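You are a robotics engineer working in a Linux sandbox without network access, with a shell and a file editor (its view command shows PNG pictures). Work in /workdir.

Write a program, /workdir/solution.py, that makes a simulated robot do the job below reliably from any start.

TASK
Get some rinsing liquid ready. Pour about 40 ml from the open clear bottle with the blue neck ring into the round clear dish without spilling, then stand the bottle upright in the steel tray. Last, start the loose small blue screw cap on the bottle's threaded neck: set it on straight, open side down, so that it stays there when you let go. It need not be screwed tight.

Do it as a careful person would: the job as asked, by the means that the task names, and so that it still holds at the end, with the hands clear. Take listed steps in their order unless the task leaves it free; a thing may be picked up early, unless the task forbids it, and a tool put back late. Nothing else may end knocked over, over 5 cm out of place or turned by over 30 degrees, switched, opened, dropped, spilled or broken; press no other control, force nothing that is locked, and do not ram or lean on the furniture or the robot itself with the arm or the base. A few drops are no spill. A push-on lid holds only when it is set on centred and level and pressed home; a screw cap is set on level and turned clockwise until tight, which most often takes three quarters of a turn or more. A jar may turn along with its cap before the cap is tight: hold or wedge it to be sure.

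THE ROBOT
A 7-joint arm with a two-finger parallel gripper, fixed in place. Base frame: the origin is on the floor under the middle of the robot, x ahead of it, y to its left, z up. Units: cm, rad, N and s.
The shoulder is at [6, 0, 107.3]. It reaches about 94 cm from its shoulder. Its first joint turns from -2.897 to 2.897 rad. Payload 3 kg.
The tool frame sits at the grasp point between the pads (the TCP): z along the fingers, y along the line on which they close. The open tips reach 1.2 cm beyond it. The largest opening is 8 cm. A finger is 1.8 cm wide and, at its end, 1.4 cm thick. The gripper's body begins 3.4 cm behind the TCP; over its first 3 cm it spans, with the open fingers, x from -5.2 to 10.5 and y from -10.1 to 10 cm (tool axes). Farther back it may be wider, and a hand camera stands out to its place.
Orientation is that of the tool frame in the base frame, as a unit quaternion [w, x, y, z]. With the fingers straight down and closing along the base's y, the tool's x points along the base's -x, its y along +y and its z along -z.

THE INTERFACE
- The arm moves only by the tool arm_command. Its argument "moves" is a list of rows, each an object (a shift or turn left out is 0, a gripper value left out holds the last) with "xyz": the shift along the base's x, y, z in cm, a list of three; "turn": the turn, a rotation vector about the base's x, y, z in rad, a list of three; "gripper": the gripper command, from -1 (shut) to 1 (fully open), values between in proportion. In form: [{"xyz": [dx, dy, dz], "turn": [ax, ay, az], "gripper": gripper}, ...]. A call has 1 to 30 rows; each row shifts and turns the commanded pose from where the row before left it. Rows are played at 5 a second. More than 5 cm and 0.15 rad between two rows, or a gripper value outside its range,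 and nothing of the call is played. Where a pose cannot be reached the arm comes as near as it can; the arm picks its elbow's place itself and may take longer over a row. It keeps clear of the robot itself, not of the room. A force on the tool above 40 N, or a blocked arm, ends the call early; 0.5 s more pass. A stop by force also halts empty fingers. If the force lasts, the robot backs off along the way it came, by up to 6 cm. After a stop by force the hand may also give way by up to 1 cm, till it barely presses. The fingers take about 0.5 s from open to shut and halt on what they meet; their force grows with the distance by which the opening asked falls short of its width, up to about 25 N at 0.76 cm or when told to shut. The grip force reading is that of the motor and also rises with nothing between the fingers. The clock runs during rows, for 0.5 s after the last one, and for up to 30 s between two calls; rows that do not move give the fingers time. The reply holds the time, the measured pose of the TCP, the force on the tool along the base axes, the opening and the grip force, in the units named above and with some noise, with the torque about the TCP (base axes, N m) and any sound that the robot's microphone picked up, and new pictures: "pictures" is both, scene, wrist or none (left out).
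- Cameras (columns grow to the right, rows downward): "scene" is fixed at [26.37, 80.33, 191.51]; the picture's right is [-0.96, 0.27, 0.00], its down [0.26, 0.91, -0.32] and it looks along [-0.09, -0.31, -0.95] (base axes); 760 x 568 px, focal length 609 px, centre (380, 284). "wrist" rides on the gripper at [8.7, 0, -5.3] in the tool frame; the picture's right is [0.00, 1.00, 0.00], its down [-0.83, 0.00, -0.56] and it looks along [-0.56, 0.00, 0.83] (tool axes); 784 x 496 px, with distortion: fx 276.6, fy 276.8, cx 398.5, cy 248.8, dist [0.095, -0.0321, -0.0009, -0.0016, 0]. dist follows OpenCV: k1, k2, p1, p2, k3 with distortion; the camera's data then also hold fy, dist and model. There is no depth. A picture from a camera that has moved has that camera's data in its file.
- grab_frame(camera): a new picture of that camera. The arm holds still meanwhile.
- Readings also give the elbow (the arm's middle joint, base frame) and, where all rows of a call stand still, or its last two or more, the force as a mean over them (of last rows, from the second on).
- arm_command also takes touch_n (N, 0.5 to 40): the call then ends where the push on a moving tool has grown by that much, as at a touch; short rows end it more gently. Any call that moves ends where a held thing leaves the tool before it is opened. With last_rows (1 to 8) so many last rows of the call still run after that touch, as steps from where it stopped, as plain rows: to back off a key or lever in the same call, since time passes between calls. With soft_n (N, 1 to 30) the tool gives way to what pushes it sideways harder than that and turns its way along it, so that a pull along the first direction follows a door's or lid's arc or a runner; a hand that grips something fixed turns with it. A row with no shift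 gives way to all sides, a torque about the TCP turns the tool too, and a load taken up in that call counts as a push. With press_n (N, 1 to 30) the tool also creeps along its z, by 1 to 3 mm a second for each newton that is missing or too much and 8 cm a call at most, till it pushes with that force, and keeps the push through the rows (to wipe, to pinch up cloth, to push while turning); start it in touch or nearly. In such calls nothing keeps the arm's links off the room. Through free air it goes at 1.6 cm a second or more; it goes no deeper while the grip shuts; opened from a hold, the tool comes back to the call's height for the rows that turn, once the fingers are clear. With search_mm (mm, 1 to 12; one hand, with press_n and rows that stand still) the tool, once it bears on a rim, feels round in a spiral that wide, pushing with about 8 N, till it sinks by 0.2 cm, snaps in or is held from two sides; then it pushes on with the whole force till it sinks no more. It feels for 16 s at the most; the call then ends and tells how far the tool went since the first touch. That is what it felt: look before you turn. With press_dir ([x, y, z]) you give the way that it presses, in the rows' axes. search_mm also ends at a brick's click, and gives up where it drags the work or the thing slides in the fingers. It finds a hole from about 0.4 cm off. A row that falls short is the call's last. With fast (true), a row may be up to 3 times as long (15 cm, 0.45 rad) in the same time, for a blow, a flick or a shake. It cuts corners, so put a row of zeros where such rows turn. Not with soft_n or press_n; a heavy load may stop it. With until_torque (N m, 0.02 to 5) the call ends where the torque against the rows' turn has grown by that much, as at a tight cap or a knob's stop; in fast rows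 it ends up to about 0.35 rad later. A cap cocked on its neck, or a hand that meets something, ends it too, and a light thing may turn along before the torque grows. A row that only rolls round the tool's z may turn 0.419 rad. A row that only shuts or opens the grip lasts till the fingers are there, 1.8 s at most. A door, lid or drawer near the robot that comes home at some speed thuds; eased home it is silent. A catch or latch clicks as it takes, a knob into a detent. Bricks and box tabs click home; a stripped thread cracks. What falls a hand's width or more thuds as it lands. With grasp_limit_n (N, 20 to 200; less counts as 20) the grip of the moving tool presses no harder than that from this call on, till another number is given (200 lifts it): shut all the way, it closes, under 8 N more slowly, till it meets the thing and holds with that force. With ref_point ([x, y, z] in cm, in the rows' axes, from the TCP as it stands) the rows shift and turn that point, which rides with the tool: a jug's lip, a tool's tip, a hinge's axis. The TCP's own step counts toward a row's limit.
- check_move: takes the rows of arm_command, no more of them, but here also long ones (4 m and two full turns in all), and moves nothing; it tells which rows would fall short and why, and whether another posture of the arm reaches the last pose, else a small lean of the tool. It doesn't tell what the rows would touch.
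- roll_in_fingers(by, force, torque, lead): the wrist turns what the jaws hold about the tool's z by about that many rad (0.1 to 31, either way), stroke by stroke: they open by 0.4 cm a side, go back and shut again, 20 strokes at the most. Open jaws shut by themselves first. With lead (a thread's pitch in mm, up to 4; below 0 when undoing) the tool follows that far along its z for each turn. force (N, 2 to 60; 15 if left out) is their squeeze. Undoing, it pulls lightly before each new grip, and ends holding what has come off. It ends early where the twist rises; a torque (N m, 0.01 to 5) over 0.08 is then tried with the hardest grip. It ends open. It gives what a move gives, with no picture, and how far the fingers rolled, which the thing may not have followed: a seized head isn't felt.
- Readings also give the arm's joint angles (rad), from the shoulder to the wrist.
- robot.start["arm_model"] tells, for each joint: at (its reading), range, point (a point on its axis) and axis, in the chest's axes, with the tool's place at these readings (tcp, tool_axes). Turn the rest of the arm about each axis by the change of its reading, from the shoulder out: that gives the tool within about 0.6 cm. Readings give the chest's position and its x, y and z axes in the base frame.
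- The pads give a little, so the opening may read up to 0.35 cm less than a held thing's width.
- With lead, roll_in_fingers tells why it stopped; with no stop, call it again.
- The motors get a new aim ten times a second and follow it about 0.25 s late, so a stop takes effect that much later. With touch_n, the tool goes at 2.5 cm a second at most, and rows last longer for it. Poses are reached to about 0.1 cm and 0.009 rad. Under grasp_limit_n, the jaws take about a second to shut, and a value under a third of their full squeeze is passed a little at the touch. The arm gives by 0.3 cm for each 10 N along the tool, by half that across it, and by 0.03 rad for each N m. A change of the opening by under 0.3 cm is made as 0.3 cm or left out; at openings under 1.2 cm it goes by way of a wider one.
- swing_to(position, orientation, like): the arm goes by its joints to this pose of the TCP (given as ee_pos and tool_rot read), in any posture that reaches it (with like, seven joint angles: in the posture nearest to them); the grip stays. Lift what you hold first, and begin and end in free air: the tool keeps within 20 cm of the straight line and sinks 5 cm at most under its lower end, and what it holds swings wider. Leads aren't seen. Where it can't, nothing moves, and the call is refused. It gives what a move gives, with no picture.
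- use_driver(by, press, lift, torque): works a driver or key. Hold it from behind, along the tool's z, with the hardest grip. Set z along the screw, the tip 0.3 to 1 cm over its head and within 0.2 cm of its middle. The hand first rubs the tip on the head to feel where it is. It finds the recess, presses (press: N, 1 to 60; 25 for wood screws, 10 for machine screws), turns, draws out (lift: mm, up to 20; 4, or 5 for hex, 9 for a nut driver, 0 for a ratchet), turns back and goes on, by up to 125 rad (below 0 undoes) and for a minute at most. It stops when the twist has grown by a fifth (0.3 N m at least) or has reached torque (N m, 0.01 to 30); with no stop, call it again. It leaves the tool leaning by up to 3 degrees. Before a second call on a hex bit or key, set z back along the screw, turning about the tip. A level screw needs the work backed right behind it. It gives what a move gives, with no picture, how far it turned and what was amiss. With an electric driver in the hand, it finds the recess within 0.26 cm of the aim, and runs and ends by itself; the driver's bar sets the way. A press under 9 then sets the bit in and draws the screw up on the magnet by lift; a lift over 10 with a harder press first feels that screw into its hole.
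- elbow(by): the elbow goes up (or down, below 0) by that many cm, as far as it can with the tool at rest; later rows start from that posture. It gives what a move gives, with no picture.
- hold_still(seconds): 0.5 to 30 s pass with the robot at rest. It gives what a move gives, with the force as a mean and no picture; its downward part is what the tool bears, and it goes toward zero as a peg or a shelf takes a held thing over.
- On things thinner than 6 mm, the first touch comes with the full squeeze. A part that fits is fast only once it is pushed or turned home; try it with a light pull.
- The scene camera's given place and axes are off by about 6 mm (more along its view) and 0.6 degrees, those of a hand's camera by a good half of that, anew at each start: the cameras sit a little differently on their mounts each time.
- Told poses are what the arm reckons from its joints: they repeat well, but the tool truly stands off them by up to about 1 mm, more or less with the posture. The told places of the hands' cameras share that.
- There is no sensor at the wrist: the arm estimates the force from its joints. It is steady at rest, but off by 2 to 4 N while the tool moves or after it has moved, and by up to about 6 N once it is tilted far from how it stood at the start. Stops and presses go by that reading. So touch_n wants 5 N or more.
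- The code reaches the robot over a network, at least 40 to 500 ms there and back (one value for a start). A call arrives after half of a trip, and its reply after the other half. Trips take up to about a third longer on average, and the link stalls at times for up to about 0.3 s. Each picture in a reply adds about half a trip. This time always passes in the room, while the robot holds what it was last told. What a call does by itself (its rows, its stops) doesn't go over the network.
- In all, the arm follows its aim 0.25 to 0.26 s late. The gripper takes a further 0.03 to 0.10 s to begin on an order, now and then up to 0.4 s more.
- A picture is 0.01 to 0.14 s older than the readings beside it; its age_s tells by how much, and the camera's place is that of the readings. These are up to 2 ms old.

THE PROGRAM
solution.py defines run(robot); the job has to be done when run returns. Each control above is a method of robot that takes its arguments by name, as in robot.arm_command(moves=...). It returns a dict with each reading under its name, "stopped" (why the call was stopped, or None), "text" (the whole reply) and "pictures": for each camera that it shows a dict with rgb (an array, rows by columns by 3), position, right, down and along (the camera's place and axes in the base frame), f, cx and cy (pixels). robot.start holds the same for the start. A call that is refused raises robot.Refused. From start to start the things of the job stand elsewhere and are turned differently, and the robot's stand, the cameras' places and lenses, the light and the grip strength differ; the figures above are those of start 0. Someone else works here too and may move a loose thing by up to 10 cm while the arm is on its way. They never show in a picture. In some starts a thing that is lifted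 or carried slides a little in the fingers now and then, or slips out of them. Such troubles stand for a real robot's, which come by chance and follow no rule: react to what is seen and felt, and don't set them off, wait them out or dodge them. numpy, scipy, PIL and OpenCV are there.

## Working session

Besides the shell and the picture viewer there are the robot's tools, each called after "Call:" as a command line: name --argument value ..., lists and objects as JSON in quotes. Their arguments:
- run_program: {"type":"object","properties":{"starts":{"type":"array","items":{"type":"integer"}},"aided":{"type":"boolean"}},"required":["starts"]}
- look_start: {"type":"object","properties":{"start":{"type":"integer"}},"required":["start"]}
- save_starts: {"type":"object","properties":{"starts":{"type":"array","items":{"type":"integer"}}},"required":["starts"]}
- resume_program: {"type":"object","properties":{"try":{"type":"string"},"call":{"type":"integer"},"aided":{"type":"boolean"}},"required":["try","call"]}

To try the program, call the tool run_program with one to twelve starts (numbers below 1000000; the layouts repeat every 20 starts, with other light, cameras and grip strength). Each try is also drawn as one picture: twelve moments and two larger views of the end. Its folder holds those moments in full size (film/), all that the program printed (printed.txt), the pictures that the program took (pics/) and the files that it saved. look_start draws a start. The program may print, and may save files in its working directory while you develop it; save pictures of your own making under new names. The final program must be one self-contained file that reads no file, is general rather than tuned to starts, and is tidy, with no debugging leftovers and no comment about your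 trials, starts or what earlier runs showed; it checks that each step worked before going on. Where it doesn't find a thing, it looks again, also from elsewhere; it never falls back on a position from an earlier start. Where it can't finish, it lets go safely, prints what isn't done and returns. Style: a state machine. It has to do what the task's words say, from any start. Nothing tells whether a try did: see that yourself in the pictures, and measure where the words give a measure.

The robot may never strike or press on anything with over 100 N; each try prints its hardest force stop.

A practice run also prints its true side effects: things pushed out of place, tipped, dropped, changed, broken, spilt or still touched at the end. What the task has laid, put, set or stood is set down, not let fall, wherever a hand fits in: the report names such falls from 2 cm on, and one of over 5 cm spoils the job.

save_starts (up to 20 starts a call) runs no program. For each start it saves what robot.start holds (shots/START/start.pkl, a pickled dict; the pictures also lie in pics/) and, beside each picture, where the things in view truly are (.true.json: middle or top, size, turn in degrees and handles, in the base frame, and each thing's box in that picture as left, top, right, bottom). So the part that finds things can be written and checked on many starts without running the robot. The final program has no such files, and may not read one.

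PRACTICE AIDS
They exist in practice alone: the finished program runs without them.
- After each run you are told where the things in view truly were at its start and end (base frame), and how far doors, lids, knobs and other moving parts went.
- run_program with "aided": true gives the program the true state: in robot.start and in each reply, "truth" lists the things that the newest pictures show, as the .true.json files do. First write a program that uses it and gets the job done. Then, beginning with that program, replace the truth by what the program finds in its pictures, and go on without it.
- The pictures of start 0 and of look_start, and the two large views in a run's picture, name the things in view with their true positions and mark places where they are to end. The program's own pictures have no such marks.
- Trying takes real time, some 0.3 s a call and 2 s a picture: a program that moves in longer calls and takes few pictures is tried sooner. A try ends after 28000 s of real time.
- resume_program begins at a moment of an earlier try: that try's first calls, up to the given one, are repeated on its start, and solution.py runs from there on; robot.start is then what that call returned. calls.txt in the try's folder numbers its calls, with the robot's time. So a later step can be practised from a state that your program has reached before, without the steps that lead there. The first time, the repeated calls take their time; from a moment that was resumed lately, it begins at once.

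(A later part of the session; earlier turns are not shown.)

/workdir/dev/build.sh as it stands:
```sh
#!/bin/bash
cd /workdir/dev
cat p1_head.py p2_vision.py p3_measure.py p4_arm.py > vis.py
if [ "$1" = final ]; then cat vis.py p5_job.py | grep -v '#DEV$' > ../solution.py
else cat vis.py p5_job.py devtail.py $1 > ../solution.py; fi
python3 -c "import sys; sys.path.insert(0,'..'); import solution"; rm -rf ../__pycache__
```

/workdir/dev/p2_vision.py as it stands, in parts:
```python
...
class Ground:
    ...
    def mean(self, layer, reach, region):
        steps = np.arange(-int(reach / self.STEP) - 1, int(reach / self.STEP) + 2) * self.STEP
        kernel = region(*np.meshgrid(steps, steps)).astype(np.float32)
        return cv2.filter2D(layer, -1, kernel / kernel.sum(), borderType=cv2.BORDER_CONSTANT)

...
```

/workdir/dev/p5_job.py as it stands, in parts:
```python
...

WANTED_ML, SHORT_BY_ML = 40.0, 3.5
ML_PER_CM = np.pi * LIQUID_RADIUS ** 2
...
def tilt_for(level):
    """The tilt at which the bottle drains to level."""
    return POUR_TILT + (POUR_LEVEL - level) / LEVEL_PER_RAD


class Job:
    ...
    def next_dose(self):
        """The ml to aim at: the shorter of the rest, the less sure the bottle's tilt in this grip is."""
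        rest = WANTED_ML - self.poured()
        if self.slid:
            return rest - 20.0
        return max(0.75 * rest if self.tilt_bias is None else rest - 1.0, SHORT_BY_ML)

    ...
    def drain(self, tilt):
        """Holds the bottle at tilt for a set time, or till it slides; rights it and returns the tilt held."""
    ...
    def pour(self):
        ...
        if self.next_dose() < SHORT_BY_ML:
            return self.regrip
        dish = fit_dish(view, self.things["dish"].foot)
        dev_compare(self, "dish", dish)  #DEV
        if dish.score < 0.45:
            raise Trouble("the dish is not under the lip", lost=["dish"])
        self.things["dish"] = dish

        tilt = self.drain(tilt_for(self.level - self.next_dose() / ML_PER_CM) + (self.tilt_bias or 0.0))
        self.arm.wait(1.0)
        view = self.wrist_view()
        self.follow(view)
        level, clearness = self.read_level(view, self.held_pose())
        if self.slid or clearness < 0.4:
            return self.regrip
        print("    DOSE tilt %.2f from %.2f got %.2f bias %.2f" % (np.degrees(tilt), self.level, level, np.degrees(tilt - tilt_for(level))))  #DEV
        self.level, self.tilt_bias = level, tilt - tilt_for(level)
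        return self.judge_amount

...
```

Call:
run_program --starts '[28,23,27,26,33,34,36,37,38,39,40,41]' --aided true

```text
start 28: the program ran to its end; ended at 156 s after 115 calls; force stops 0; side effects: none; picture: runs/028_start28/film.png
truly, at the start (base frame, cm): alcohol bottle middle [27.9, 57.2, 93.4], turned -96.0 degrees; rinsing dish middle [51.7, 50.9, 88.0], turned -178.0 degrees; steel parts tray top [8.8, 58.2, 86.3], turned -94.0 degrees; lid middle [17.0, 55.0, 86.8], turned 0.0 degrees; steel parts tray middle [8.8, 58.2, 87.1], turned -92.0 degrees
truly, at the end (base frame, cm): alcohol bottle middle [9.0, 59.8, 93.8], turned -67.0 degrees; rinsing dish middle [51.7, 50.9, 88.0], turned -178.0 degrees; lid middle [9.0, 59.8, 101.0], turned -59.0 degrees; steel parts tray middle [8.8, 58.2, 87.1], turned -92.0 degrees; marker pen middle [-0.5, 73.5, 86.9], turned 4.0 degrees; green circuit board middle [15.0, 76.0, 86.7], turned 5.0 degrees; aluminium work block middle [0.0, 81.0, 87.0], turned 20.0 degrees; wire splice middle [28.0, 75.5, 86.3], turned -5.0 degrees; blue circuit board middle [15.0, 87.0, 86.7], turned 12.0 degrees; precision screwdriver middle [3.3, 88.5, 86.8], turned -66.0 degrees
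truly, parts that move: cell tester button slides from 0 (shut) to 2 (open) mm: -0 at the start, -0 to -0 on the way, -0 at the end; cell charger button slides from 0 (shut) to 2 (open) mm: -0 at the start, -0 to -0 on the way, -0 at the end
DOSE tilt 84.91 from 7.32 got 5.80 bias -0.14
DOSE tilt 85.96 from 5.80 got 5.26 bias -0.30
STANDING poured 42.0
try [0. 0.] [ 0.004  0.008 -0.495] [-1.2, -1.1, -0.4]
cap on neck [ 0.018  0.117 -0.07 ]
done: start the cap on the neck

start 23: the program ran to its end; ended at 164 s after 116 calls; force stops 0; side effects: none; picture: runs/028_start23/film.png
truly, at the start (base frame, cm): alcohol bottle middle [65.5, 18.9, 93.4], turned 174.0 degrees; rinsing dish middle [74.7, 8.6, 88.0], turned -79.0 degrees; steel parts tray top [32.2, 42.9, 86.3], turned -34.0 degrees; lid middle [47.4, 30.4, 86.8], turned -45.0 degrees; steel parts tray middle [32.2, 42.9, 87.1], turned -32.0 degrees
truly, at the end (base frame, cm): alcohol bottle middle [32.3, 42.9, 93.8], turned -152.0 degrees; rinsing dish middle [74.7, 8.6, 88.0], turned -79.0 degrees; lid middle [32.3, 42.9, 101.0], turned -105.0 degrees; steel parts tray middle [32.2, 42.9, 87.1], turned -32.0 degrees; marker pen middle [48.1, 55.9, 86.9], turned -41.0 degrees; aluminium work block middle [53.7, 60.8, 87.0], turned -25.0 degrees; green circuit board middle [60.8, 46.7, 86.7], turned -40.0 degrees
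truly, parts that move: cell tester button slides from 0 (shut) to 2 (open) mm: -0 at the start, -0 to -0 on the way, -0 at the end; cell charger button slides from 0 (shut) to 2 (open) mm: -0 at the start, -0 to -0 on the way, -0 at the end; carton lid turns from 0 (shut) to 120 (open) degrees: -0 at the start, -0 to -0 on the way, -0 at the end
DOSE tilt 84.81 from 7.28 got 5.96 bias 0.13
DOSE tilt 85.85 from 5.96 got 5.54 bias 0.22
STANDING poured 39.1
try [0. 0.] [-0.003  0.037 -0.477] [0.0, 0.7, 0.3]
cap on neck [ 0.04   0.173 -0.076]
done: start the cap on the neck

start 27: the program ran to its end; ended at 168 s after 126 calls; force stops 0; side effects: none; picture: runs/028_start27/film.png
truly, at the start (base frame, cm): alcohol bottle middle [25.2, 53.6, 93.4], turned -16.0 degrees; rinsing dish middle [30.8, 70.3, 88.0], turned -22.0 degrees; steel parts tray top [12.1, 70.8, 86.3], turned -9.0 degrees; lid middle [12.0, 60.0, 86.8], turned 0.0 degrees; steel parts tray middle [12.1, 70.8, 87.1], turned -7.0 degrees; wire splice middle [23.0, 80.5, 86.3], turned -5.0 degrees
truly, at the end (base frame, cm): alcohol bottle middle [10.5, 70.9, 93.8], turned -12.0 degrees; rinsing dish middle [30.8, 70.3, 88.0], turned -21.0 degrees; lid middle [10.5, 70.9, 101.0], turned -50.0 degrees; steel parts tray middle [12.1, 70.8, 87.1], turned -7.0 degrees; green circuit board middle [10.0, 81.0, 86.7], turned 5.0 degrees; wire splice middle [23.0, 80.5, 86.3], turned -5.0 degrees; marker pen middle [-5.5, 78.5, 86.9], turned 4.0 degrees; aluminium work block middle [-5.0, 86.0, 87.0], turned 20.0 degrees; blue circuit board middle [10.0, 92.0, 86.7], turned 12.0 degrees; precision screwdriver middle [-1.7, 93.5, 86.8], turned -66.0 degrees; red circuit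 board middle [21.0, 95.0, 86.7], turned -8.0 degrees; cell charger button middle [12.8, 102.5, 88.2], slid to -0.0 (shut 0.0, open 0.2); precision screwdriver middle [38.5, 87.1, 86.8], turned -104.0 degrees
truly, parts that move: cell tester button slides from 0 (shut) to 2 (open) mm: -0 at the start, -0 to -0 on the way, -0 at the end; cell charger button slides from 0 (shut) to 2 (open) mm: -0 at the start, -0 to -0 on the way, -0 at the end
DOSE tilt 84.80 from 7.28 got 5.82 bias -0.20
DOSE tilt 85.47 from 5.82 got 5.70 bias 0.20
DOSE tilt 86.28 from 5.70 got 5.30 bias 0.11
STANDING poured 42.0
try [0. 0.] [-0.024  0.009 -0.515] [-0.5, 1.5, 2.5]
cap on neck [ 0.004  0.087 -0.071]
done: start the cap on the neck

start 26: the program ran to its end; ended at 172 s after 115 calls; force stops 0; side effects: none; picture: runs/028_start26/film.png
truly, at the start (base frame, cm): alcohol bottle middle [57.9, 26.2, 93.4], turned -42.0 degrees; rinsing dish middle [83.7, 14.1, 88.0], turned -137.0 degrees; steel parts tray top [39.5, 52.5, 86.3], turned 132.0 degrees; lid middle [47.4, 37.5, 86.8], turned -45.0 degrees
truly, at the end (base frame, cm): alcohol bottle middle [39.5, 52.2, 93.8], turned -51.0 degrees; rinsing dish middle [83.7, 14.1, 88.0], turned -137.0 degrees; lid middle [39.5, 52.2, 101.0], turned -97.0 degrees; steel parts tray middle [39.5, 52.5, 87.1], turned 134.0 degrees; marker pen middle [48.1, 62.9, 86.9], turned -41.0 degrees; aluminium work block middle [53.7, 67.9, 87.0], turned -25.0 degrees; green circuit board middle [60.8, 53.7, 86.7], turned -40.0 degrees; precision screwdriver middle [61.4, 70.9, 86.8], turned -111.0 degrees; blue circuit board middle [68.6, 61.5, 86.7], turned -33.0 degrees; solder wire dispenser middle [47.3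, 81.9, 86.7], turned 45.0 degrees; wire splice middle [69.7, 44.2, 86.3], turned -50.0 degrees
truly, parts that move: cell tester button slides from 0 (shut) to 2 (open) mm: -0 at the start, -0 to -0 on the way, -0 at the end; hot air gun switch turns from -12 (shut) to 12 (open) degrees: -12 at the start, -12 to -12 on the way, -12 at the end; alcohol spray bottle trigger turns from 0 (shut) to 20 (open) degrees: -0 at the start, -0 to -0 on the way, -0 at the end; cell charger button slides from 0 (shut) to 2 (open) mm: -0 at the start, -0 to -0 on the way, -0 at the end
DOSE tilt 84.83 from 7.30 got 5.74 bias -0.35
DOSE tilt 85.09 from 5.74 got 5.54 bias -0.54
STANDING poured 34.8
try [0. 0.] [-0.019  0.023 -0.512] [-0.7, -0.1, 0.6]
cap on neck [-0.067 -0.046 -0.027]
done: start the cap on the neck

start 33: the program ran to its end; ended at 164 s after 114 calls; force stops 0; side effects: none; picture: runs/028_start33/film.png
truly, at the start (base frame, cm): alcohol bottle middle [22.5, 60.0, 93.4], turned 178.0 degrees; rinsing dish middle [52.2, 62.0, 88.0], turned -134.0 degrees; steel parts tray top [9.3, 66.8, 86.3], turned -4.0 degrees; lid middle [7.0, 55.0, 86.8], turned 0.0 degrees
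truly, at the end (base frame, cm): alcohol bottle middle [9.6, 66.7, 93.8], turned -179.0 degrees; rinsing dish middle [52.2, 62.0, 88.0], turned -134.0 degrees; lid middle [9.6, 66.7, 101.0], turned -54.0 degrees; steel parts tray middle [9.3, 66.8, 87.1], turned -2.0 degrees; green circuit board middle [5.0, 76.0, 86.7], turned 5.0 degrees; wire splice middle [18.0, 75.5, 86.3], turned -5.0 degrees; marker pen middle [-10.5, 73.5, 86.9], turned 4.0 degrees; blue circuit board middle [5.0, 87.0, 86.7], turned 12.0 degrees; aluminium work block middle [-10.0, 81.0, 87.0], turned 20.0 degrees; red circuit board middle [16.0, 90.0, 86.7], turned -8.0 degrees; precision screwdriver middle [33.5, 82.1, 86.8], turned -104.0 degrees; precision screwdriver middle [-6.7, 88.5, 86.8], turned -66.0 degrees; cell charger button middle [7.8, 97.5, 88.2], slid to -0.0 (shut 0.0, open 0.2); insulating tape middle [28.0, 92.0, 86.9], turned 0.0 degrees
truly, parts that move: cell charger button slides from 0 (shut) to 2 (open) mm: -0 at the start, -0 to -0 on the way, -0 at the end; cell tester button slides from 0 (shut) to 2 (open) mm: -0 at the start, -0 to -0 on the way, -0 at the end; hot air gun switch turns from -12 (shut) to 12 (open) degrees: -12 at the start, -12 to -12 on the way, -12 at the end; alcohol spray bottle trigger turns from 0 (shut) to 20 (open) degrees: -0 at the start, -0 to -0 on the way, -0 at the end
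** MOVED cap (array([ 7. , 55. , 86.8]), 22) -> [ 45.  106.   94.9] call 30 tilt 0
DOSE tilt 84.84 from 7.34 got 5.86 bias -0.07
** MOVED cap (array([ 45. , 106. ,  94.9]), 44) -> [ 7.  55.  86.8] call 46 tilt 0
DOSE tilt 85.65 from 5.86 got 5.46 bias -0.16
STANDING poured 38.2
try [0. 0.] [-0.062 -0.001 -0.474] [-0.8, -0.1, -0.3]
cap on neck [ 0.081  0.026 -0.065]
done: start the cap on the neck

start 34: the program ran to its end; ended at 177 s after 113 calls; force stops 0; side effects: none; picture: runs/028_start34/film.png
truly, at the start (base frame, cm): alcohol bottle middle [57.5, 16.8, 93.4], turned -30.0 degrees; rinsing dish middle [72.5, 0.4, 88.0], turned -87.0 degrees; steel parts tray top [37.4, 48.2, 86.3], turned -149.0 degrees; lid middle [47.4, 30.4, 86.8], turned -45.0 degrees
truly, at the end (base frame, cm): alcohol bottle middle [37.3, 48.2, 93.8], turned -17.0 degrees; rinsing dish middle [72.5, 0.4, 88.0], turned -87.0 degrees; lid middle [37.3, 48.2, 101.0], turned -106.0 degrees; steel parts tray middle [37.4, 48.2, 87.1], turned -147.0 degrees; marker pen middle [48.1, 55.9, 86.9], turned -41.0 degrees; aluminium work block middle [53.7, 60.8, 87.0], turned -25.0 degrees; green circuit board middle [60.8, 46.7, 86.7], turned -40.0 degrees; precision screwdriver middle [61.4, 63.8, 86.8], turned -111.0 degrees; solder wire dispenser middle [47.3, 74.9, 86.7], turned 45.0 degrees; medium sleeve bundle middle [22.2, 76.8, 87.5], turned -21.0 degrees; blue circuit board middle [68.6, 54.5, 86.7], turned -33.0 degrees
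truly, parts that move: cell tester button slides from 0 (shut) to 2 (open) mm: -0 at the start, -0 to -0 on the way, -0 at the end; cell charger button slides from 0 (shut) to 2 (open) mm: -0 at the start, -0 to -0 on the way, -0 at the end; carton lid turns from 0 (shut) to 120 (open) degrees: -0 at the start, -0 to -0 on the way, -0 at the end
DOSE tilt 84.76 from 7.30 got 5.92 bias -0.01
DOSE tilt 85.74 from 5.92 got 5.44 bias -0.11
STANDING poured 37.0
try [0. 0.] [-0.024 -0.021 -0.493] [1.4, -0.3, 0.6]
cap on neck [ 0.046  0.037 -0.05 ]
done: start the cap on the neck

start 36: the program ran to its end; ended at 154 s after 116 calls; force stops 0; side effects: none; picture: runs/028_start36/film.png
truly, at the start (base frame, cm): alcohol bottle middle [26.2, 64.6, 93.4], turned 39.0 degrees; rinsing dish middle [53.5, 70.9, 88.0], turned 56.0 degrees; steel parts tray top [-0.2, 50.8, 86.3], turned -162.0 degrees; lid middle [12.0, 55.0, 86.8], turned 0.0 degrees; steel parts tray middle [-0.2, 50.8, 87.1], turned -160.0 degrees; wire splice middle [23.0, 75.5, 86.3], turned -5.0 degrees; green circuit board middle [10.0, 76.0, 86.7], turned 5.0 degrees
truly, at the end (base frame, cm): alcohol bottle middle [-0.1, 51.2, 93.8], turned 78.0 degrees; rinsing dish middle [53.5, 70.9, 88.0], turned 56.0 degrees; lid middle [-0.1, 51.2, 101.0], turned -54.0 degrees; steel parts tray middle [-0.2, 50.8, 87.1], turned -160.0 degrees; marker pen middle [-5.5, 73.5, 86.9], turned 4.0 degrees; green circuit board middle [10.0, 76.0, 86.7], turned 5.0 degrees; aluminium work block middle [-5.0, 81.0, 87.0], turned 20.0 degrees; wire splice middle [23.0, 75.5, 86.3], turned -5.0 degrees
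truly, parts that move: cell tester button slides from 0 (shut) to 2 (open) mm: -0 at the start, -0 to -0 on the way, -0 at the end; hot air gun switch turns from -12 (shut) to 12 (open) degrees: -12 at the start, -12 to -12 on the way, -12 at the end; cell charger button slides from 0 (shut) to 2 (open) mm: -0 at the start, -0 to -0 on the way, -0 at the end; alcohol spray bottle trigger turns from 0 (shut) to 20 (open) degrees: -0 at the start, -0 to -0 on the way, -0 at the end
DOSE tilt 84.73 from 7.32 got 6.12 bias 0.40
DOSE tilt 86.04 from 6.12 got 5.54 bias 0.41
STANDING poured 40.4
try [0. 0.] [-0.053 -0.014 -0.522] [0.7, 0.0, -1.1]
cap on neck [-0.043  0.146 -0.138]
done: start the cap on the neck

start 37: the program ran to its end; ended at 155 s after 118 calls; force stops 0; side effects: none; picture: runs/028_start37/film.png
truly, at the start (base frame, cm): alcohol bottle middle [21.8, 72.8, 93.4], turned 65.0 degrees; rinsing dish middle [50.9, 56.5, 88.0], turned -170.0 degrees; steel parts tray top [2.5, 60.7, 86.3], turned 89.0 degrees; lid middle [12.0, 60.0, 86.8], turned 0.0 degrees
truly, at the end (base frame, cm): alcohol bottle middle [2.3, 62.3, 93.8], turned 88.0 degrees; rinsing dish middle [50.9, 56.5, 88.0], turned -170.0 degrees; lid middle [2.3, 62.3, 101.0], turned -58.0 degrees; steel parts tray middle [2.5, 60.7, 87.1], turned 91.0 degrees; marker pen middle [-5.5, 78.5, 86.9], turned 4.0 degrees; green circuit board middle [10.0, 81.0, 86.7], turned 5.0 degrees; aluminium work block middle [-5.0, 86.0, 87.0], turned 20.0 degrees; wire splice middle [23.0, 80.5, 86.3], turned -5.0 degrees; precision screwdriver middle [-1.7, 93.5, 86.8], turned -66.0 degrees; blue circuit board middle [10.0, 92.0, 86.7], turned 12.0 degrees
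truly, parts that move: cell charger button slides from 0 (shut) to 2 (open) mm: -0 at the start, -0 to -0 on the way, -0 at the end; cell tester button slides from 0 (shut) to 2 (open) mm: -0 at the start, -0 to -0 on the way, -0 at the end; hot air gun switch turns from -12 (shut) to 12 (open) degrees: -12 at the start, -12 to -12 on the way, -12 at the end
DOSE tilt 84.81 from 7.30 got 5.82 bias -0.19
DOSE tilt 85.61 from 5.82 got 5.50 bias -0.11
STANDING poured 34.4
try [0. 0.] [-0.025 -0.028 -0.491] [-2.0, -1.7, 3.1]
cap on neck [-0.012  0.033 -0.069]
done: start the cap on the neck

start 38: the program ran to its end; ended at 188 s after 110 calls; force stops 0; side effects: none; picture: runs/028_start38/film.png
truly, at the start (base frame, cm): alcohol bottle middle [28.8, 50.6, 93.4], turned 91.0 degrees; rinsing dish middle [48.1, 67.5, 88.0], turned 54.0 degrees; steel parts tray top [4.0, 61.2, 86.3], turned -97.0 degrees; lid middle [12.0, 55.0, 86.8], turned 0.0 degrees; steel parts tray middle [4.0, 61.2, 87.1], turned -95.0 degrees
truly, at the end (base frame, cm): alcohol bottle middle [4.2, 62.7, 93.8], turned 112.0 degrees; rinsing dish middle [48.1, 67.5, 88.0], turned 54.0 degrees; lid middle [4.2, 62.7, 101.0], turned -59.0 degrees; steel parts tray middle [4.0, 61.2, 87.1], turned -95.0 degrees; marker pen middle [-5.5, 73.5, 86.9], turned 4.0 degrees; green circuit board middle [10.0, 76.0, 86.7], turned 5.0 degrees; aluminium work block middle [-5.0, 81.0, 87.0], turned 20.0 degrees; wire splice middle [23.0, 75.5, 86.3], turned -5.0 degrees; blue circuit board middle [10.0, 87.0, 86.7], turned 12.0 degrees; precision screwdriver middle [-1.7, 88.5, 86.8], turned -66.0 degrees; red circuit board middle [21.0, 90.0, 86.7], turned -8.0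 degrees
truly, parts that move: cell tester button slides from 0 (shut) to 2 (open) mm: -0 at the start, -0 to -0 on the way, -0 at the end; hot air gun switch turns from -12 (shut) to 12 (open) degrees: -12 at the start, -12 to -12 on the way, -12 at the end; cell charger button slides from 0 (shut) to 2 (open) mm: -0 at the start, -0 to -0 on the way, -0 at the end
DOSE tilt 84.80 from 7.30 got 6.06 bias 0.34
DOSE tilt 86.07 from 6.06 got 5.34 bias -0.00
STANDING poured 40.8
try [0. 0.] [-0.022  0.017 -0.467] [-0.9, -0.7, -0.1]
cap on neck [-0.139 -0.05  -0.02 ]
done: start the cap on the neck

start 39: the program ran to its end; ended at 190 s after 115 calls; force stops 0; side effects: none; picture: runs/028_start39/film.png
truly, at the start (base frame, cm): alcohol bottle middle [55.1, 15.3, 93.4], turned 50.0 degrees; rinsing dish middle [75.3, 1.2, 88.0], turned -35.0 degrees; steel parts tray top [29.1, 45.2, 86.3], turned -67.0 degrees; lid middle [43.8, 33.9, 86.8], turned -45.0 degrees
truly, at the end (base frame, cm): alcohol bottle middle [29.0, 45.4, 93.8], turned 84.0 degrees; rinsing dish middle [75.3, 1.2, 88.0], turned -35.0 degrees; lid middle [29.0, 45.4, 101.0], turned -106.0 degrees; steel parts tray middle [29.1, 45.2, 87.1], turned -65.0 degrees; marker pen middle [44.5, 59.4, 86.9], turned -41.0 degrees; aluminium work block middle [50.2, 64.3, 87.0], turned -25.0 degrees; green circuit board middle [57.3, 50.2, 86.7], turned -40.0 degrees
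truly, parts that move: cell tester button slides from 0 (shut) to 2 (open) mm: -0 at the start, -0 to -0 on the way, -0 at the end; alcohol spray bottle trigger turns from 0 (shut) to 20 (open) degrees: -0 at the start, -0 to -0 on the way, -0 at the end; cell charger button slides from 0 (shut) to 2 (open) mm: -0 at the start, -0 to -0 on the way, -0 at the end; carton lid turns from 0 (shut) to 120 (open) degrees: -0 at the start, -0 to -0 on the way, -0 at the end
DOSE tilt 84.86 from 7.26 got 5.92 bias 0.09
DOSE tilt 85.89 from 5.92 got 5.36 bias -0.14
STANDING poured 37.4
try [0. 0.] [-0.03  -0.012 -0.565] [0.6, -0.2, -0.1]
cap on neck [ 0.02   0.211 -0.083]
done: start the cap on the neck

start 40: the program ran to its end; ended at 190 s after 133 calls; force stops 0; side effects: none; picture: runs/028_start40/film.png
truly, at the start (base frame, cm): alcohol bottle middle [26.5, 78.0, 93.4], turned -134.0 degrees; rinsing dish middle [44.3, 67.2, 88.0], turned -74.0 degrees; steel parts tray top [-1.6, 65.6, 86.3], turned 97.0 degrees; lid middle [12.0, 65.0, 86.8], turned 0.0 degrees; steel parts tray middle [-1.6, 65.6, 87.1], turned 99.0 degrees
truly, at the end (base frame, cm): alcohol bottle middle [-1.7, 65.7, 93.8], turned -113.0 degrees; rinsing dish middle [44.3, 67.2, 88.0], turned -74.0 degrees; lid middle [-1.7, 65.7, 101.0], turned -55.0 degrees; steel parts tray middle [-1.6, 65.6, 87.1], turned 99.0 degrees; marker pen middle [-5.5, 83.5, 86.9], turned 4.0 degrees; green circuit board middle [10.0, 86.0, 86.7], turned 5.0 degrees; aluminium work block middle [-5.0, 91.0, 87.0], turned 20.0 degrees; wire splice middle [23.0, 85.5, 86.3], turned -5.0 degrees; precision screwdriver middle [-1.7, 98.5, 86.8], turned -66.0 degrees; blue circuit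 board middle [10.0, 97.0, 86.7], turned 12.0 degrees
truly, parts that move: cell tester button slides from 0 (shut) to 2 (open) mm: -0 at the start, -0 to -0 on the way, -0 at the end; cell charger button slides from 0 (shut) to 2 (open) mm: -0 at the start, -0 to -0 on the way, -0 at the end
DOSE tilt 84.60 from 7.38 got 6.06 bias 0.14
DOSE tilt 85.40 from 6.06 got 5.74 bias 0.22
DOSE tilt 85.87 from 5.74 got 5.60 bias 0.38
STANDING poured 36.1
try [0. 0.] [-0.041 -0.027 -0.487] [-0.9, 2.8, 1.7]
cap on neck [-0.014 -0.019  0.018]
done: start the cap on the neck

start 41: the program ran to its end; ended at 163 s after 115 calls; force stops 0; side effects: none; picture: runs/028_start41/film.png
truly, at the start (base frame, cm): alcohol bottle middle [43.9, 50.8, 93.4], turned -153.0 degrees; rinsing dish middle [55.6, 60.9, 88.0], turned -102.0 degrees; steel parts tray top [12.3, 65.2, 86.3], turned 14.0 degrees; lid middle [12.0, 55.0, 86.8], turned 0.0 degrees; steel parts tray middle [12.3, 65.2, 87.1], turned 16.0 degrees; marker pen middle [-5.5, 73.5, 86.9], turned 4.0 degrees
truly, at the end (base frame, cm): alcohol bottle middle [13.9, 65.6, 93.8], turned -145.0 degrees; rinsing dish middle [55.6, 60.9, 88.0], turned -102.0 degrees; lid middle [13.9, 65.6, 101.0], turned -53.0 degrees; steel parts tray middle [12.3, 65.2, 87.1], turned 16.0 degrees; green circuit board middle [10.0, 76.0, 86.7], turned 5.0 degrees; wire splice middle [23.0, 75.5, 86.3], turned -5.0 degrees; marker pen middle [-5.5, 73.5, 86.9], turned 4.0 degrees; blue circuit board middle [10.0, 87.0, 86.7], turned 12.0 degrees; aluminium work block middle [-5.0, 81.0, 87.0], turned 20.0 degrees; red circuit board middle [21.0, 90.0, 86.7], turned -8.0 degrees; precision screwdriver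 middle [38.5, 82.1, 86.8], turned -104.0 degrees; precision screwdriver middle [-1.7, 88.5, 86.8], turned -66.0 degrees; cell charger button middle [12.8, 97.5, 88.2], slid to -0.0 (shut 0.0, open 0.2); insulating tape middle [33.0, 92.0, 86.9], turned 0.0 degrees
truly, parts that move: cell tester button slides from 0 (shut) to 2 (open) mm: -0 at the start, -0 to -0 on the way, -0 at the end; alcohol spray bottle trigger turns from 0 (shut) to 20 (open) degrees: -0 at the start, -0 to -0 on the way, -0 at the end; cell charger button slides from 0 (shut) to 2 (open) mm: -0 at the start, -0 to -0 on the way, -0 at the end
DOSE tilt 84.72 from 7.32 got 6.00 bias 0.13
DOSE tilt 85.86 from 6.00 got 5.48 bias 0.10
STANDING poured 39.5
try [0. 0.] [-0.008  0.056 -0.451] [-0.3, -1.4, 1.1]
cap on neck [ 0.045  0.128 -0.113]
done: start the cap on the neck
```

View /workdir/runs/028_start28/film.png

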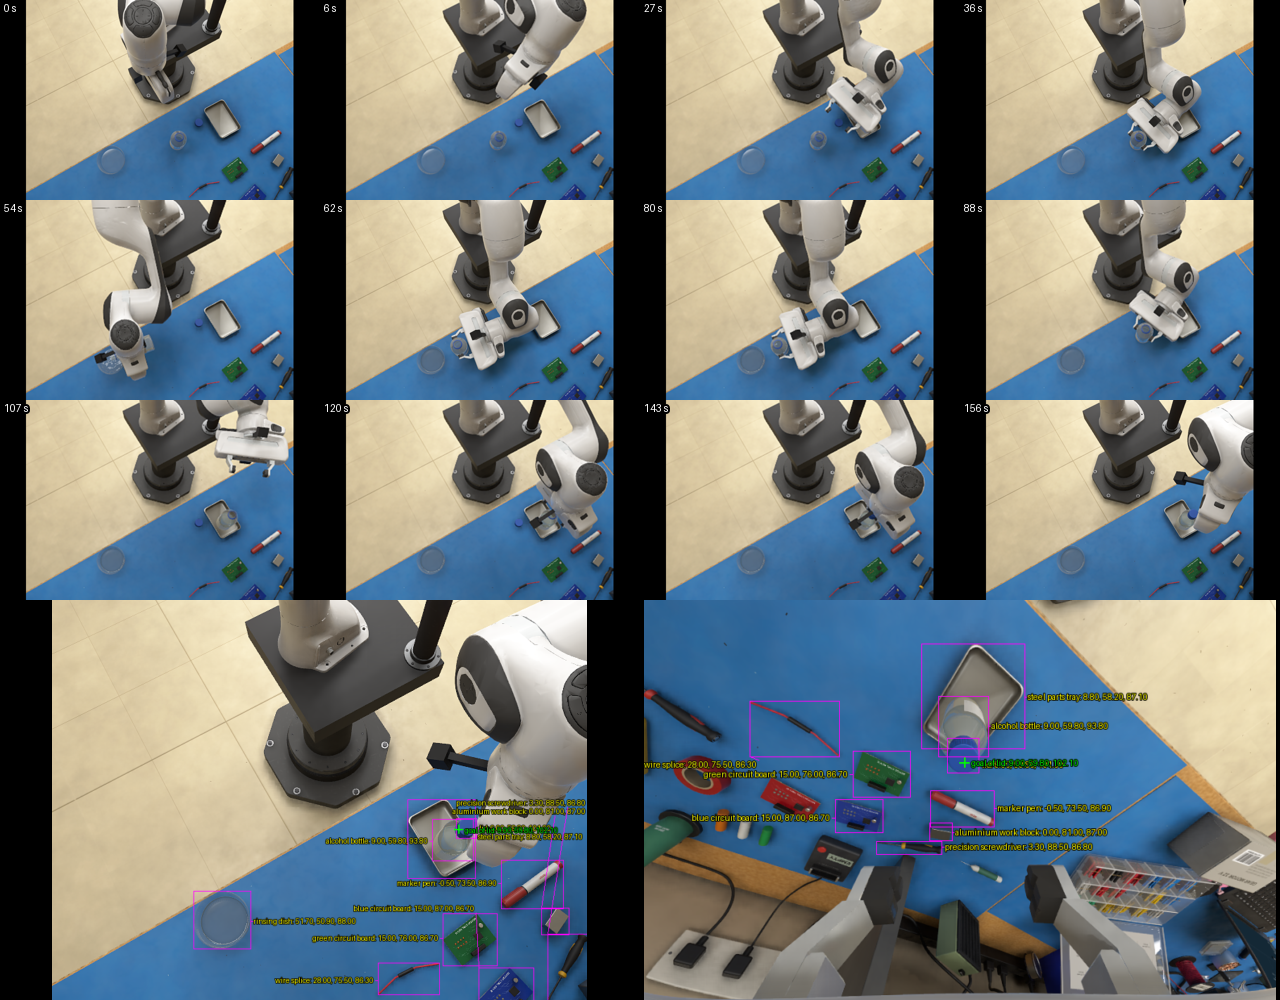

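```bash
cd /workdir/dev; cat doses.py; for s in 26 37 40; do grep -E "level|poured|DOSE|STANDING" ../runs/028_start$s/full.txt | tr '\n' '|'; echo; echo; done; cat ../runs/028_start26/full.txt | grep -E '^[0-9]+ s:' | tr '\n' '|'; ls ../runs/028_start26 ../runs/028_start26/film; tail -20 ../runs/028_start26/printed.txt
```

```text
import pickle,sys,glob,numpy as np
from vis import *
def doses(run):
    L=pickle.load(open(run+'/log.pkl','rb')); out=[]
    st=None; cur=None; grip=0; last_level=None
    for i,l in enumerate(L):
        if 'state' in l:
            st=l['state']
            if st['tag']=='grasp_bottle' and st['carrying']: grip+=1
        if st is None or st['held'] is None: continue
        if 'tool_rot' in l and st['carrying']=='bottle':
            w,x,y,z=l['tool_rot']; R=Rotation.from_quat([x,y,z,w]).as_matrix()
            tilt=np.degrees(np.arccos(min(1,(R@st['held'][1])[2,2])))
            if tilt>80:
                if cur is None: cur=dict(run=run.split('/')[-1],i=i,t0=l['time_s'],before=st['level'],grip=grip,first=tilt,ts=[])
                cur['tilt']=tilt; cur['ts'].append(l['time_s'])
            elif cur is not None and 't1' not in cur:
                cur['t1']=l['time_s']-0.2*len(l['kw']['moves'])-0.5
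        if cur is not None and 't1' in cur and 'state' in l and st['level']!=cur['before']:
            cur['after']=st['level']; cur['regrip']=grip!=cur['grip']; out.append(cur); cur=None
    return out
if __name__=='__main__':
    D=[]
    for r in sorted(glob.glob('/workdir/runs/*')):
        if int(r.split('/')[-1][:3])>=int(sys.argv[1]):
            try: D+=doses(r)
            except FileNotFoundError: pass
    for d in D: print(d['run'],d['i'],'grip',d['grip'],'first %.2f tilt %.2f'%(d['first'],d['tilt']),'set %.1f T %.1f'%(d['ts'][1]-d['t0'],d['t1']-d['t0']),'%.2f -> %.2f'%(d['before'],d['after']),'regrip' if d['regrip'] else '')
    pickle.dump(D,open('doses.pkl','wb'))
    level 7.36 clear 0.76|    level 7.32 clear 0.90|    level 7.30 clear 0.89|    level 7.28 clear 0.80|  0.0 ml poured so far|    level 5.74 clear 0.76|    DOSE tilt 84.83 from 7.30 got 5.74 bias -0.35|  33.1 ml poured so far|    level 5.54 clear 0.75|    DOSE tilt 85.09 from 5.74 got 5.54 bias -0.54|  37.4 ml poured so far|    level 5.66 clear 0.93|    STANDING poured 34.8|

    level 7.60 clear 0.74|    level 7.30 clear 0.85|    level 7.30 clear 0.85|    level 7.32 clear 0.91|  0.0 ml poured so far|    level 5.82 clear 0.71|    DOSE tilt 84.81 from 7.30 got 5.82 bias -0.19|  31.4 ml poured so far|    level 5.50 clear 0.70|    DOSE tilt 85.61 from 5.82 got 5.50 bias -0.11|  38.2 ml poured so far|    level 5.68 clear 0.89|    STANDING poured 34.4|

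    level 7.38 clear 0.92|    level 7.38 clear 0.97|    level 7.34 clear 0.94|    level 7.38 clear 0.94|  0.0 ml poured so far|    level 6.06 clear 0.89|    DOSE tilt 84.60 from 7.38 got 6.06 bias 0.14|  28.0 ml poured so far|    level 5.74 clear 0.89|    DOSE tilt 85.40 from 6.06 got 5.74 bias 0.22|  34.8 ml poured so far|    level 5.60 clear 0.89|    DOSE tilt 85.87 from 5.74 got 5.60 bias 0.38|  37.8 ml poured so far|    level 5.68 clear 0.82|    STANDING poured 36.1|

0 s: survey|0 s: view_tray|6 s: view_dish|9 s: view_bottle|22 s: grasp_bottle|36 s: judge_amount|36 s: pour|65 s: judge_amount|65 s: pour|87 s: judge_amount|87 s: stand_bottle|116 s: view_tray|120 s: view_neck|132 s: view_cap|137 s: grasp_cap|147 s: bring_cap|154 s: set_cap|169 s: check_cap|../runs/028_start26:
calls.txt
film
film.png
full.txt
log.pkl
pics
printed.txt
solution.py

../runs/028_start26/film:
00_0s.png
01_5s.png
02_27s.png
03_36s.png
04_57s.png
05_66s.png
06_86s.png
07_94s.png
08_116s.png
09_132s.png
10_156s.png
11_172s.png
DOSE tilt 84.83 from 7.30 got 5.74 bias -0.35
DOSE tilt 85.09 from 5.74 got 5.54 bias -0.54
STANDING poured 34.8
try [0. 0.] [-0.019  0.023 -0.512] [-0.7, -0.1, 0.6]
cap on neck [-0.067 -0.046 -0.027]
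done: start the cap on the neck
```

```bash
cd /workdir/dev; cat > t47.py <<'E'
import glob,re,numpy as np,pickle
R=[]
for r in sorted(glob.glob('/workdir/runs/02[078]*')):
    try: T=open(r+'/full.txt').read().split('\n')
    except: continue
    d=[(i,l) for i,l in enumerate(T) if 'DOSE' in l]
    if not d: continue
    i,l=d[-1]; m=re.findall(r'-?\d+\.\d+',l); tilt,got=float(m[0]),float(m[2])
    rest=T[i+1:]
    if any('pour' == x.split(': ')[-1] for x in rest): continue
    lv=[float(re.findall(r'\d+\.\d+',x)[0]) for x in rest if x.strip().startswith('level')]
    first=[float(re.findall(r'\d+\.\d+',x)[0]) for x in T if x.strip().startswith('level')][:4]
    model=5.82-(np.radians(tilt-85))*25.5
    R.append((first[0],first[1],first[2],first[3],model,got,lv[0])); print(r[14:],first,'model %.2f hand %.2f standing'%(model,got),lv)
R=np.array(R); print(R.mean(0).round(3),R.std(0).round(3))
m,h,s=R[:,4:].T
vmh,vms,vhs=np.var(m-h),np.var(m-s),np.var(h-s)
print('sd model %.3f hand %.3f standing %.3f'%tuple(np.sqrt(np.abs([(vmh+vms-vhs)/2,(vmh+vhs-vms)/2,(vms+vhs-vmh)/2]))))
L=pickle.load(open('/workdir/runs/028_start26/log.pkl','rb'))
for t in L[0]['truth']: print(t)
E
python3 t47.py
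```

```text
020_start0 [7.38, 7.34, 7.28, 7.36] model 5.28 hand 5.40 standing [5.22]
020_start13 [7.32, 7.28, 7.26, 7.22] model 5.33 hand 5.08 standing [5.18]
020_start15 [7.36, 7.3, 7.28, 7.3] model 5.54 hand 5.50 standing [5.64]
020_start17 [7.38, 7.34, 7.3, 7.3] model 5.41 hand 5.44 standing [5.38]
020_start18 [7.34, 7.34, 7.3, 7.28] model 5.28 hand 5.32 standing [5.4]
020_start19 [7.3, 7.3, 7.26, 7.28] model 5.18 hand 5.42 standing [5.4]
020_start35 [7.34, 7.28, 7.3, 7.26] model 5.33 hand 5.22 standing [5.26]
020_start4 [7.34, 7.34, 7.36, 7.34] model 5.44 hand 5.54 standing [5.58]
020_start7 [7.32, 7.3, 7.26, 7.26] model 5.38 hand 5.24 standing [5.26]
020_start8 [7.3, 7.32, 7.34, 7.26] model 5.49 hand 5.26 standing [5.4]
020_start9 [7.66, 7.3, 7.3, 7.34] model 5.62 hand 5.50 standing [5.46]
027_start21 [7.3, 7.28, 7.38, 7.2] model 5.69 hand 5.48 standing [5.52]
027_start22 [7.32, 7.32, 7.26, 7.28] model 5.38 hand 5.24 standing [5.24]
027_start23 [7.32, 7.3, 7.24, 7.22] model 5.49 hand 5.46 standing [5.5]
027_start25 [7.58, 7.32, 7.3, 7.34] model 5.46 hand 5.56 standing [5.48]
027_start26 [7.28, 7.28, 7.26, 7.28] model 5.52 hand 5.32 standing [5.38]
027_start27 [7.32, 7.28, 7.22, 7.24] model 5.53 hand 5.36 standing [5.4]
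027_start29 [7.7, 7.64, 7.28, 7.32] model 5.73 hand 5.52 standing [5.48]
027_start30 [7.28, 7.28, 7.22, 7.28] model 5.38 hand 5.36 standing [5.4]
027_start31 [7.6, 7.26, 7.3, 7.32] model 5.40 hand 5.38 standing [5.3]
027_start32 [7.34, 7.32, 7.32, 7.3] model 5.54 hand 5.40 standing [5.42]
027_start33 [7.24, 7.28, 7.28, 7.26] model 5.28 hand 5.20 standing [5.22]
028_start23 [7.38, 7.36, 7.28, 7.28] model 5.44 hand 5.54 standing [5.44]
028_start26 [7.36, 7.32, 7.3, 7.28] model 5.78 hand 5.54 standing [5.66]
028_start27 [7.34, 7.32, 7.24, 7.28] model 5.25 hand 5.30 standing [5.3]
028_start28 [7.34, 7.34, 7.32, 7.28] model 5.39 hand 5.26 standing [5.34]
028_start33 [7.34, 7.36, 7.34, 7.32] model 5.53 hand 5.46 standing [5.54]
028_start34 [7.32, 7.34, 7.3, 7.26] model 5.49 hand 5.44 standing [5.56]
028_start36 [7.34, 7.34, 7.32, 7.32] model 5.36 hand 5.54 standing [5.42]
028_start37 [7.6, 7.3, 7.3, 7.32] model 5.55 hand 5.50 standing [5.68]
028_start38 [7.32, 7.32, 7.28, 7.3] model 5.34 hand 5.34 standing [5.38]
028_start39 [7.88, 7.32, 7.26, 7.26] model 5.42 hand 5.36 standing [5.5]
028_start40 [7.38, 7.38, 7.34, 7.38] model 5.43 hand 5.60 standing [5.68]
028_start41 [7.36, 7.34, 7.28, 7.32] model 5.44 hand 5.48 standing [5.46]
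[7.391 7.325 7.29  7.289 5.444 5.399 5.426] [0.14  0.062 0.036 0.039 0.133 0.122 0.132]
sd model 0.108 hand 0.069 standing 0.042
{'name': 'alcohol bottle', 'centre': [57.9, 26.2, 93.4], 'size': [5.6, 5.6, 14.8], 'yaw': -42.0, 'tilt': 0, 'foot_top_z': [86.0, 100.8]}
{'name': 'rinsing dish', 'centre': [83.7, 14.1, 88.0], 'size': [10.0, 9.8, 4.0], 'yaw': -137.0, 'tilt': 0, 'foot_top_z': [86.0, 90.0]}
{'name': 'steel parts tray', 'top': [39.5, 52.5, 86.3], 'size': [11.6, 7.6], 'yaw': 132.0}
{'name': 'lid', 'centre': [47.4, 37.5, 86.8], 'size': [3.0, 3.0, 1.6], 'yaw': -45.0, 'tilt': 0, 'foot_top_z': [86.0, 87.6]}
```

```bash
cd /workdir/dev; cat > t48.py <<'E'
import glob,re,numpy as np,pickle
R=[]
for r in sorted(glob.glob('/workdir/runs/02[078]*')):
    try: T=open(r+'/full.txt').read().split('\n')
    except: continue
    d=[(i,l) for i,l in enumerate(T) if 'DOSE' in l]
    if len(d)<2: continue
    if any('regrip' in x or 'recover' in x for x in T[d[-2][0]:d[-1][0]]): continue
    res=[]
    for i,l in d[-2:]:
        m=re.findall(r'-?\d+\.\d+',l); tilt,got=float(m[0]),float(m[2]); model=5.82-(np.radians(tilt-85))*25.5; res.append(got-model)
    rest=T[i+1:]
    if any('pour' == x.split(': ')[-1] for x in rest): continue
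    lv=[float(re.findall(r'\d+\.\d+',x)[0]) for x in rest if x.strip().startswith('level')]
    first=[float(re.findall(r'\d+\.\d+',x)[0]) for x in T if x.strip().startswith('level')][:4]
    R.append(res+[lv[0]-model,first[3]-7.29,first[1]-7.31]); print(r[14:],np.round(R[-1],2),len(d),m[1])
R=np.array(R); print(R.mean(0).round(3),R.std(0).round(3)); print(np.corrcoef(R.T).round(2)); print((np.cov(R.T)*100).round(2))
E
python3 t48.py
```

```text
020_start0 [ 0.19  0.12 -0.06  0.07  0.03] 3 5.62
020_start13 [ 0.02 -0.25 -0.15 -0.07 -0.03] 2 5.86
020_start15 [-0.13 -0.04  0.1   0.01 -0.01] 2 5.72
020_start17 [ 0.02  0.03 -0.03  0.01  0.03] 2 5.94
020_start18 [ 0.1   0.04  0.12 -0.01  0.03] 2 6.20
020_start19 [ 0.25  0.24  0.22 -0.01 -0.01] 3 5.56
020_start35 [ 0.05 -0.11 -0.07 -0.03 -0.03] 2 5.68
020_start4 [0.06 0.1  0.14 0.05 0.03] 2 6.00
020_start7 [ 0.12 -0.14 -0.12 -0.03 -0.01] 2 5.92
020_start8 [-0.04 -0.23 -0.09 -0.03  0.01] 4 5.62
020_start9 [-0.04 -0.12 -0.16  0.05 -0.01] 2 5.98
027_start21 [-0.17 -0.21 -0.17 -0.09 -0.03] 2 5.62
027_start22 [ 0.1  -0.14 -0.14 -0.01  0.01] 3 5.68
027_start23 [-0.11 -0.03  0.01 -0.07 -0.01] 2 5.68
027_start25 [-0.09  0.1   0.02  0.05  0.01] 2 5.88
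027_start26 [-0.19 -0.2  -0.14 -0.01 -0.03] 2 5.74
027_start27 [-0.14 -0.17 -0.13 -0.05 -0.03] 2 5.70
027_start30 [ 0.   -0.02  0.02 -0.01 -0.03] 2 5.80
027_start31 [-0.06 -0.02 -0.1   0.03 -0.05] 2 5.94
027_start32 [-0.09 -0.14 -0.12  0.01  0.01] 2 5.90
027_start33 [ 0.07 -0.08 -0.06 -0.03 -0.03] 2 5.96
028_start23 [ 0.06  0.1  -0.   -0.01  0.05] 2 5.96
028_start26 [-0.16 -0.24 -0.12 -0.01  0.01] 2 5.74
028_start27 [ 0.09  0.05  0.05 -0.01  0.01] 3 5.70
028_start28 [-0.06 -0.13 -0.05 -0.01  0.03] 2 5.80
028_start33 [-0.03 -0.07  0.01  0.03  0.05] 2 5.86
028_start34 [-0.01 -0.05  0.07 -0.03  0.03] 2 5.92
028_start36 [0.18 0.18 0.06 0.03 0.03] 2 6.12
028_start37 [-0.08 -0.05  0.13  0.03 -0.01] 2 5.82
028_start38 [ 0.15 -0.    0.04  0.01  0.01] 2 6.06
028_start39 [ 0.04 -0.06  0.08 -0.03  0.01] 2 5.92
028_start40 [0.1  0.17 0.25 0.09 0.07] 3 5.74
028_start41 [0.06 0.04 0.02 0.03 0.03] 2 6.00
[ 0.007 -0.04  -0.011 -0.002  0.005] [0.109 0.127 0.11  0.04  0.028]
[[1.   0.64 0.44 0.28 0.36]
 [0.64 1.   0.77 0.58 0.48]
 [0.44 0.77 1.   0.41 0.48]
 [0.28 0.58 0.41 1.   0.51]
 [0.36 0.48 0.48 0.51 1.  ]]
[[1.23 0.92 0.55 0.13 0.12]
 [0.92 1.65 1.11 0.3  0.18]
 [0.55 1.11 1.24 0.18 0.15]
 [0.13 0.3  0.18 0.16 0.06]
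 [0.12 0.18 0.15 0.06 0.08]]
```

```bash
cd /workdir/dev; python3 - <<'E'
s=open('p5_job.py').read()
s=s.replace("WANTED_ML, SHORT_BY_ML = 40.0, 3.5","WANTED_ML, SHORT_BY_ML = 40.0, 3.0")
s=s.replace("""        tilt = self.drain(tilt_for(self.level - self.next_dose() / ML_PER_CM) + (self.tilt_bias or 0.0))
""","""        bias = self.tilt_bias or 0.0
        tilt = self.drain(tilt_for(self.level - self.next_dose() / ML_PER_CM) + bias)
""")
s=s.replace("self.level, self.tilt_bias = level, tilt - tilt_for(level)","self.level, self.tilt_bias = level, (bias + tilt - tilt_for(level)) / 2")
open('p5_job.py','w').write(s)
E
./build.sh
```

```text
(no output)
```

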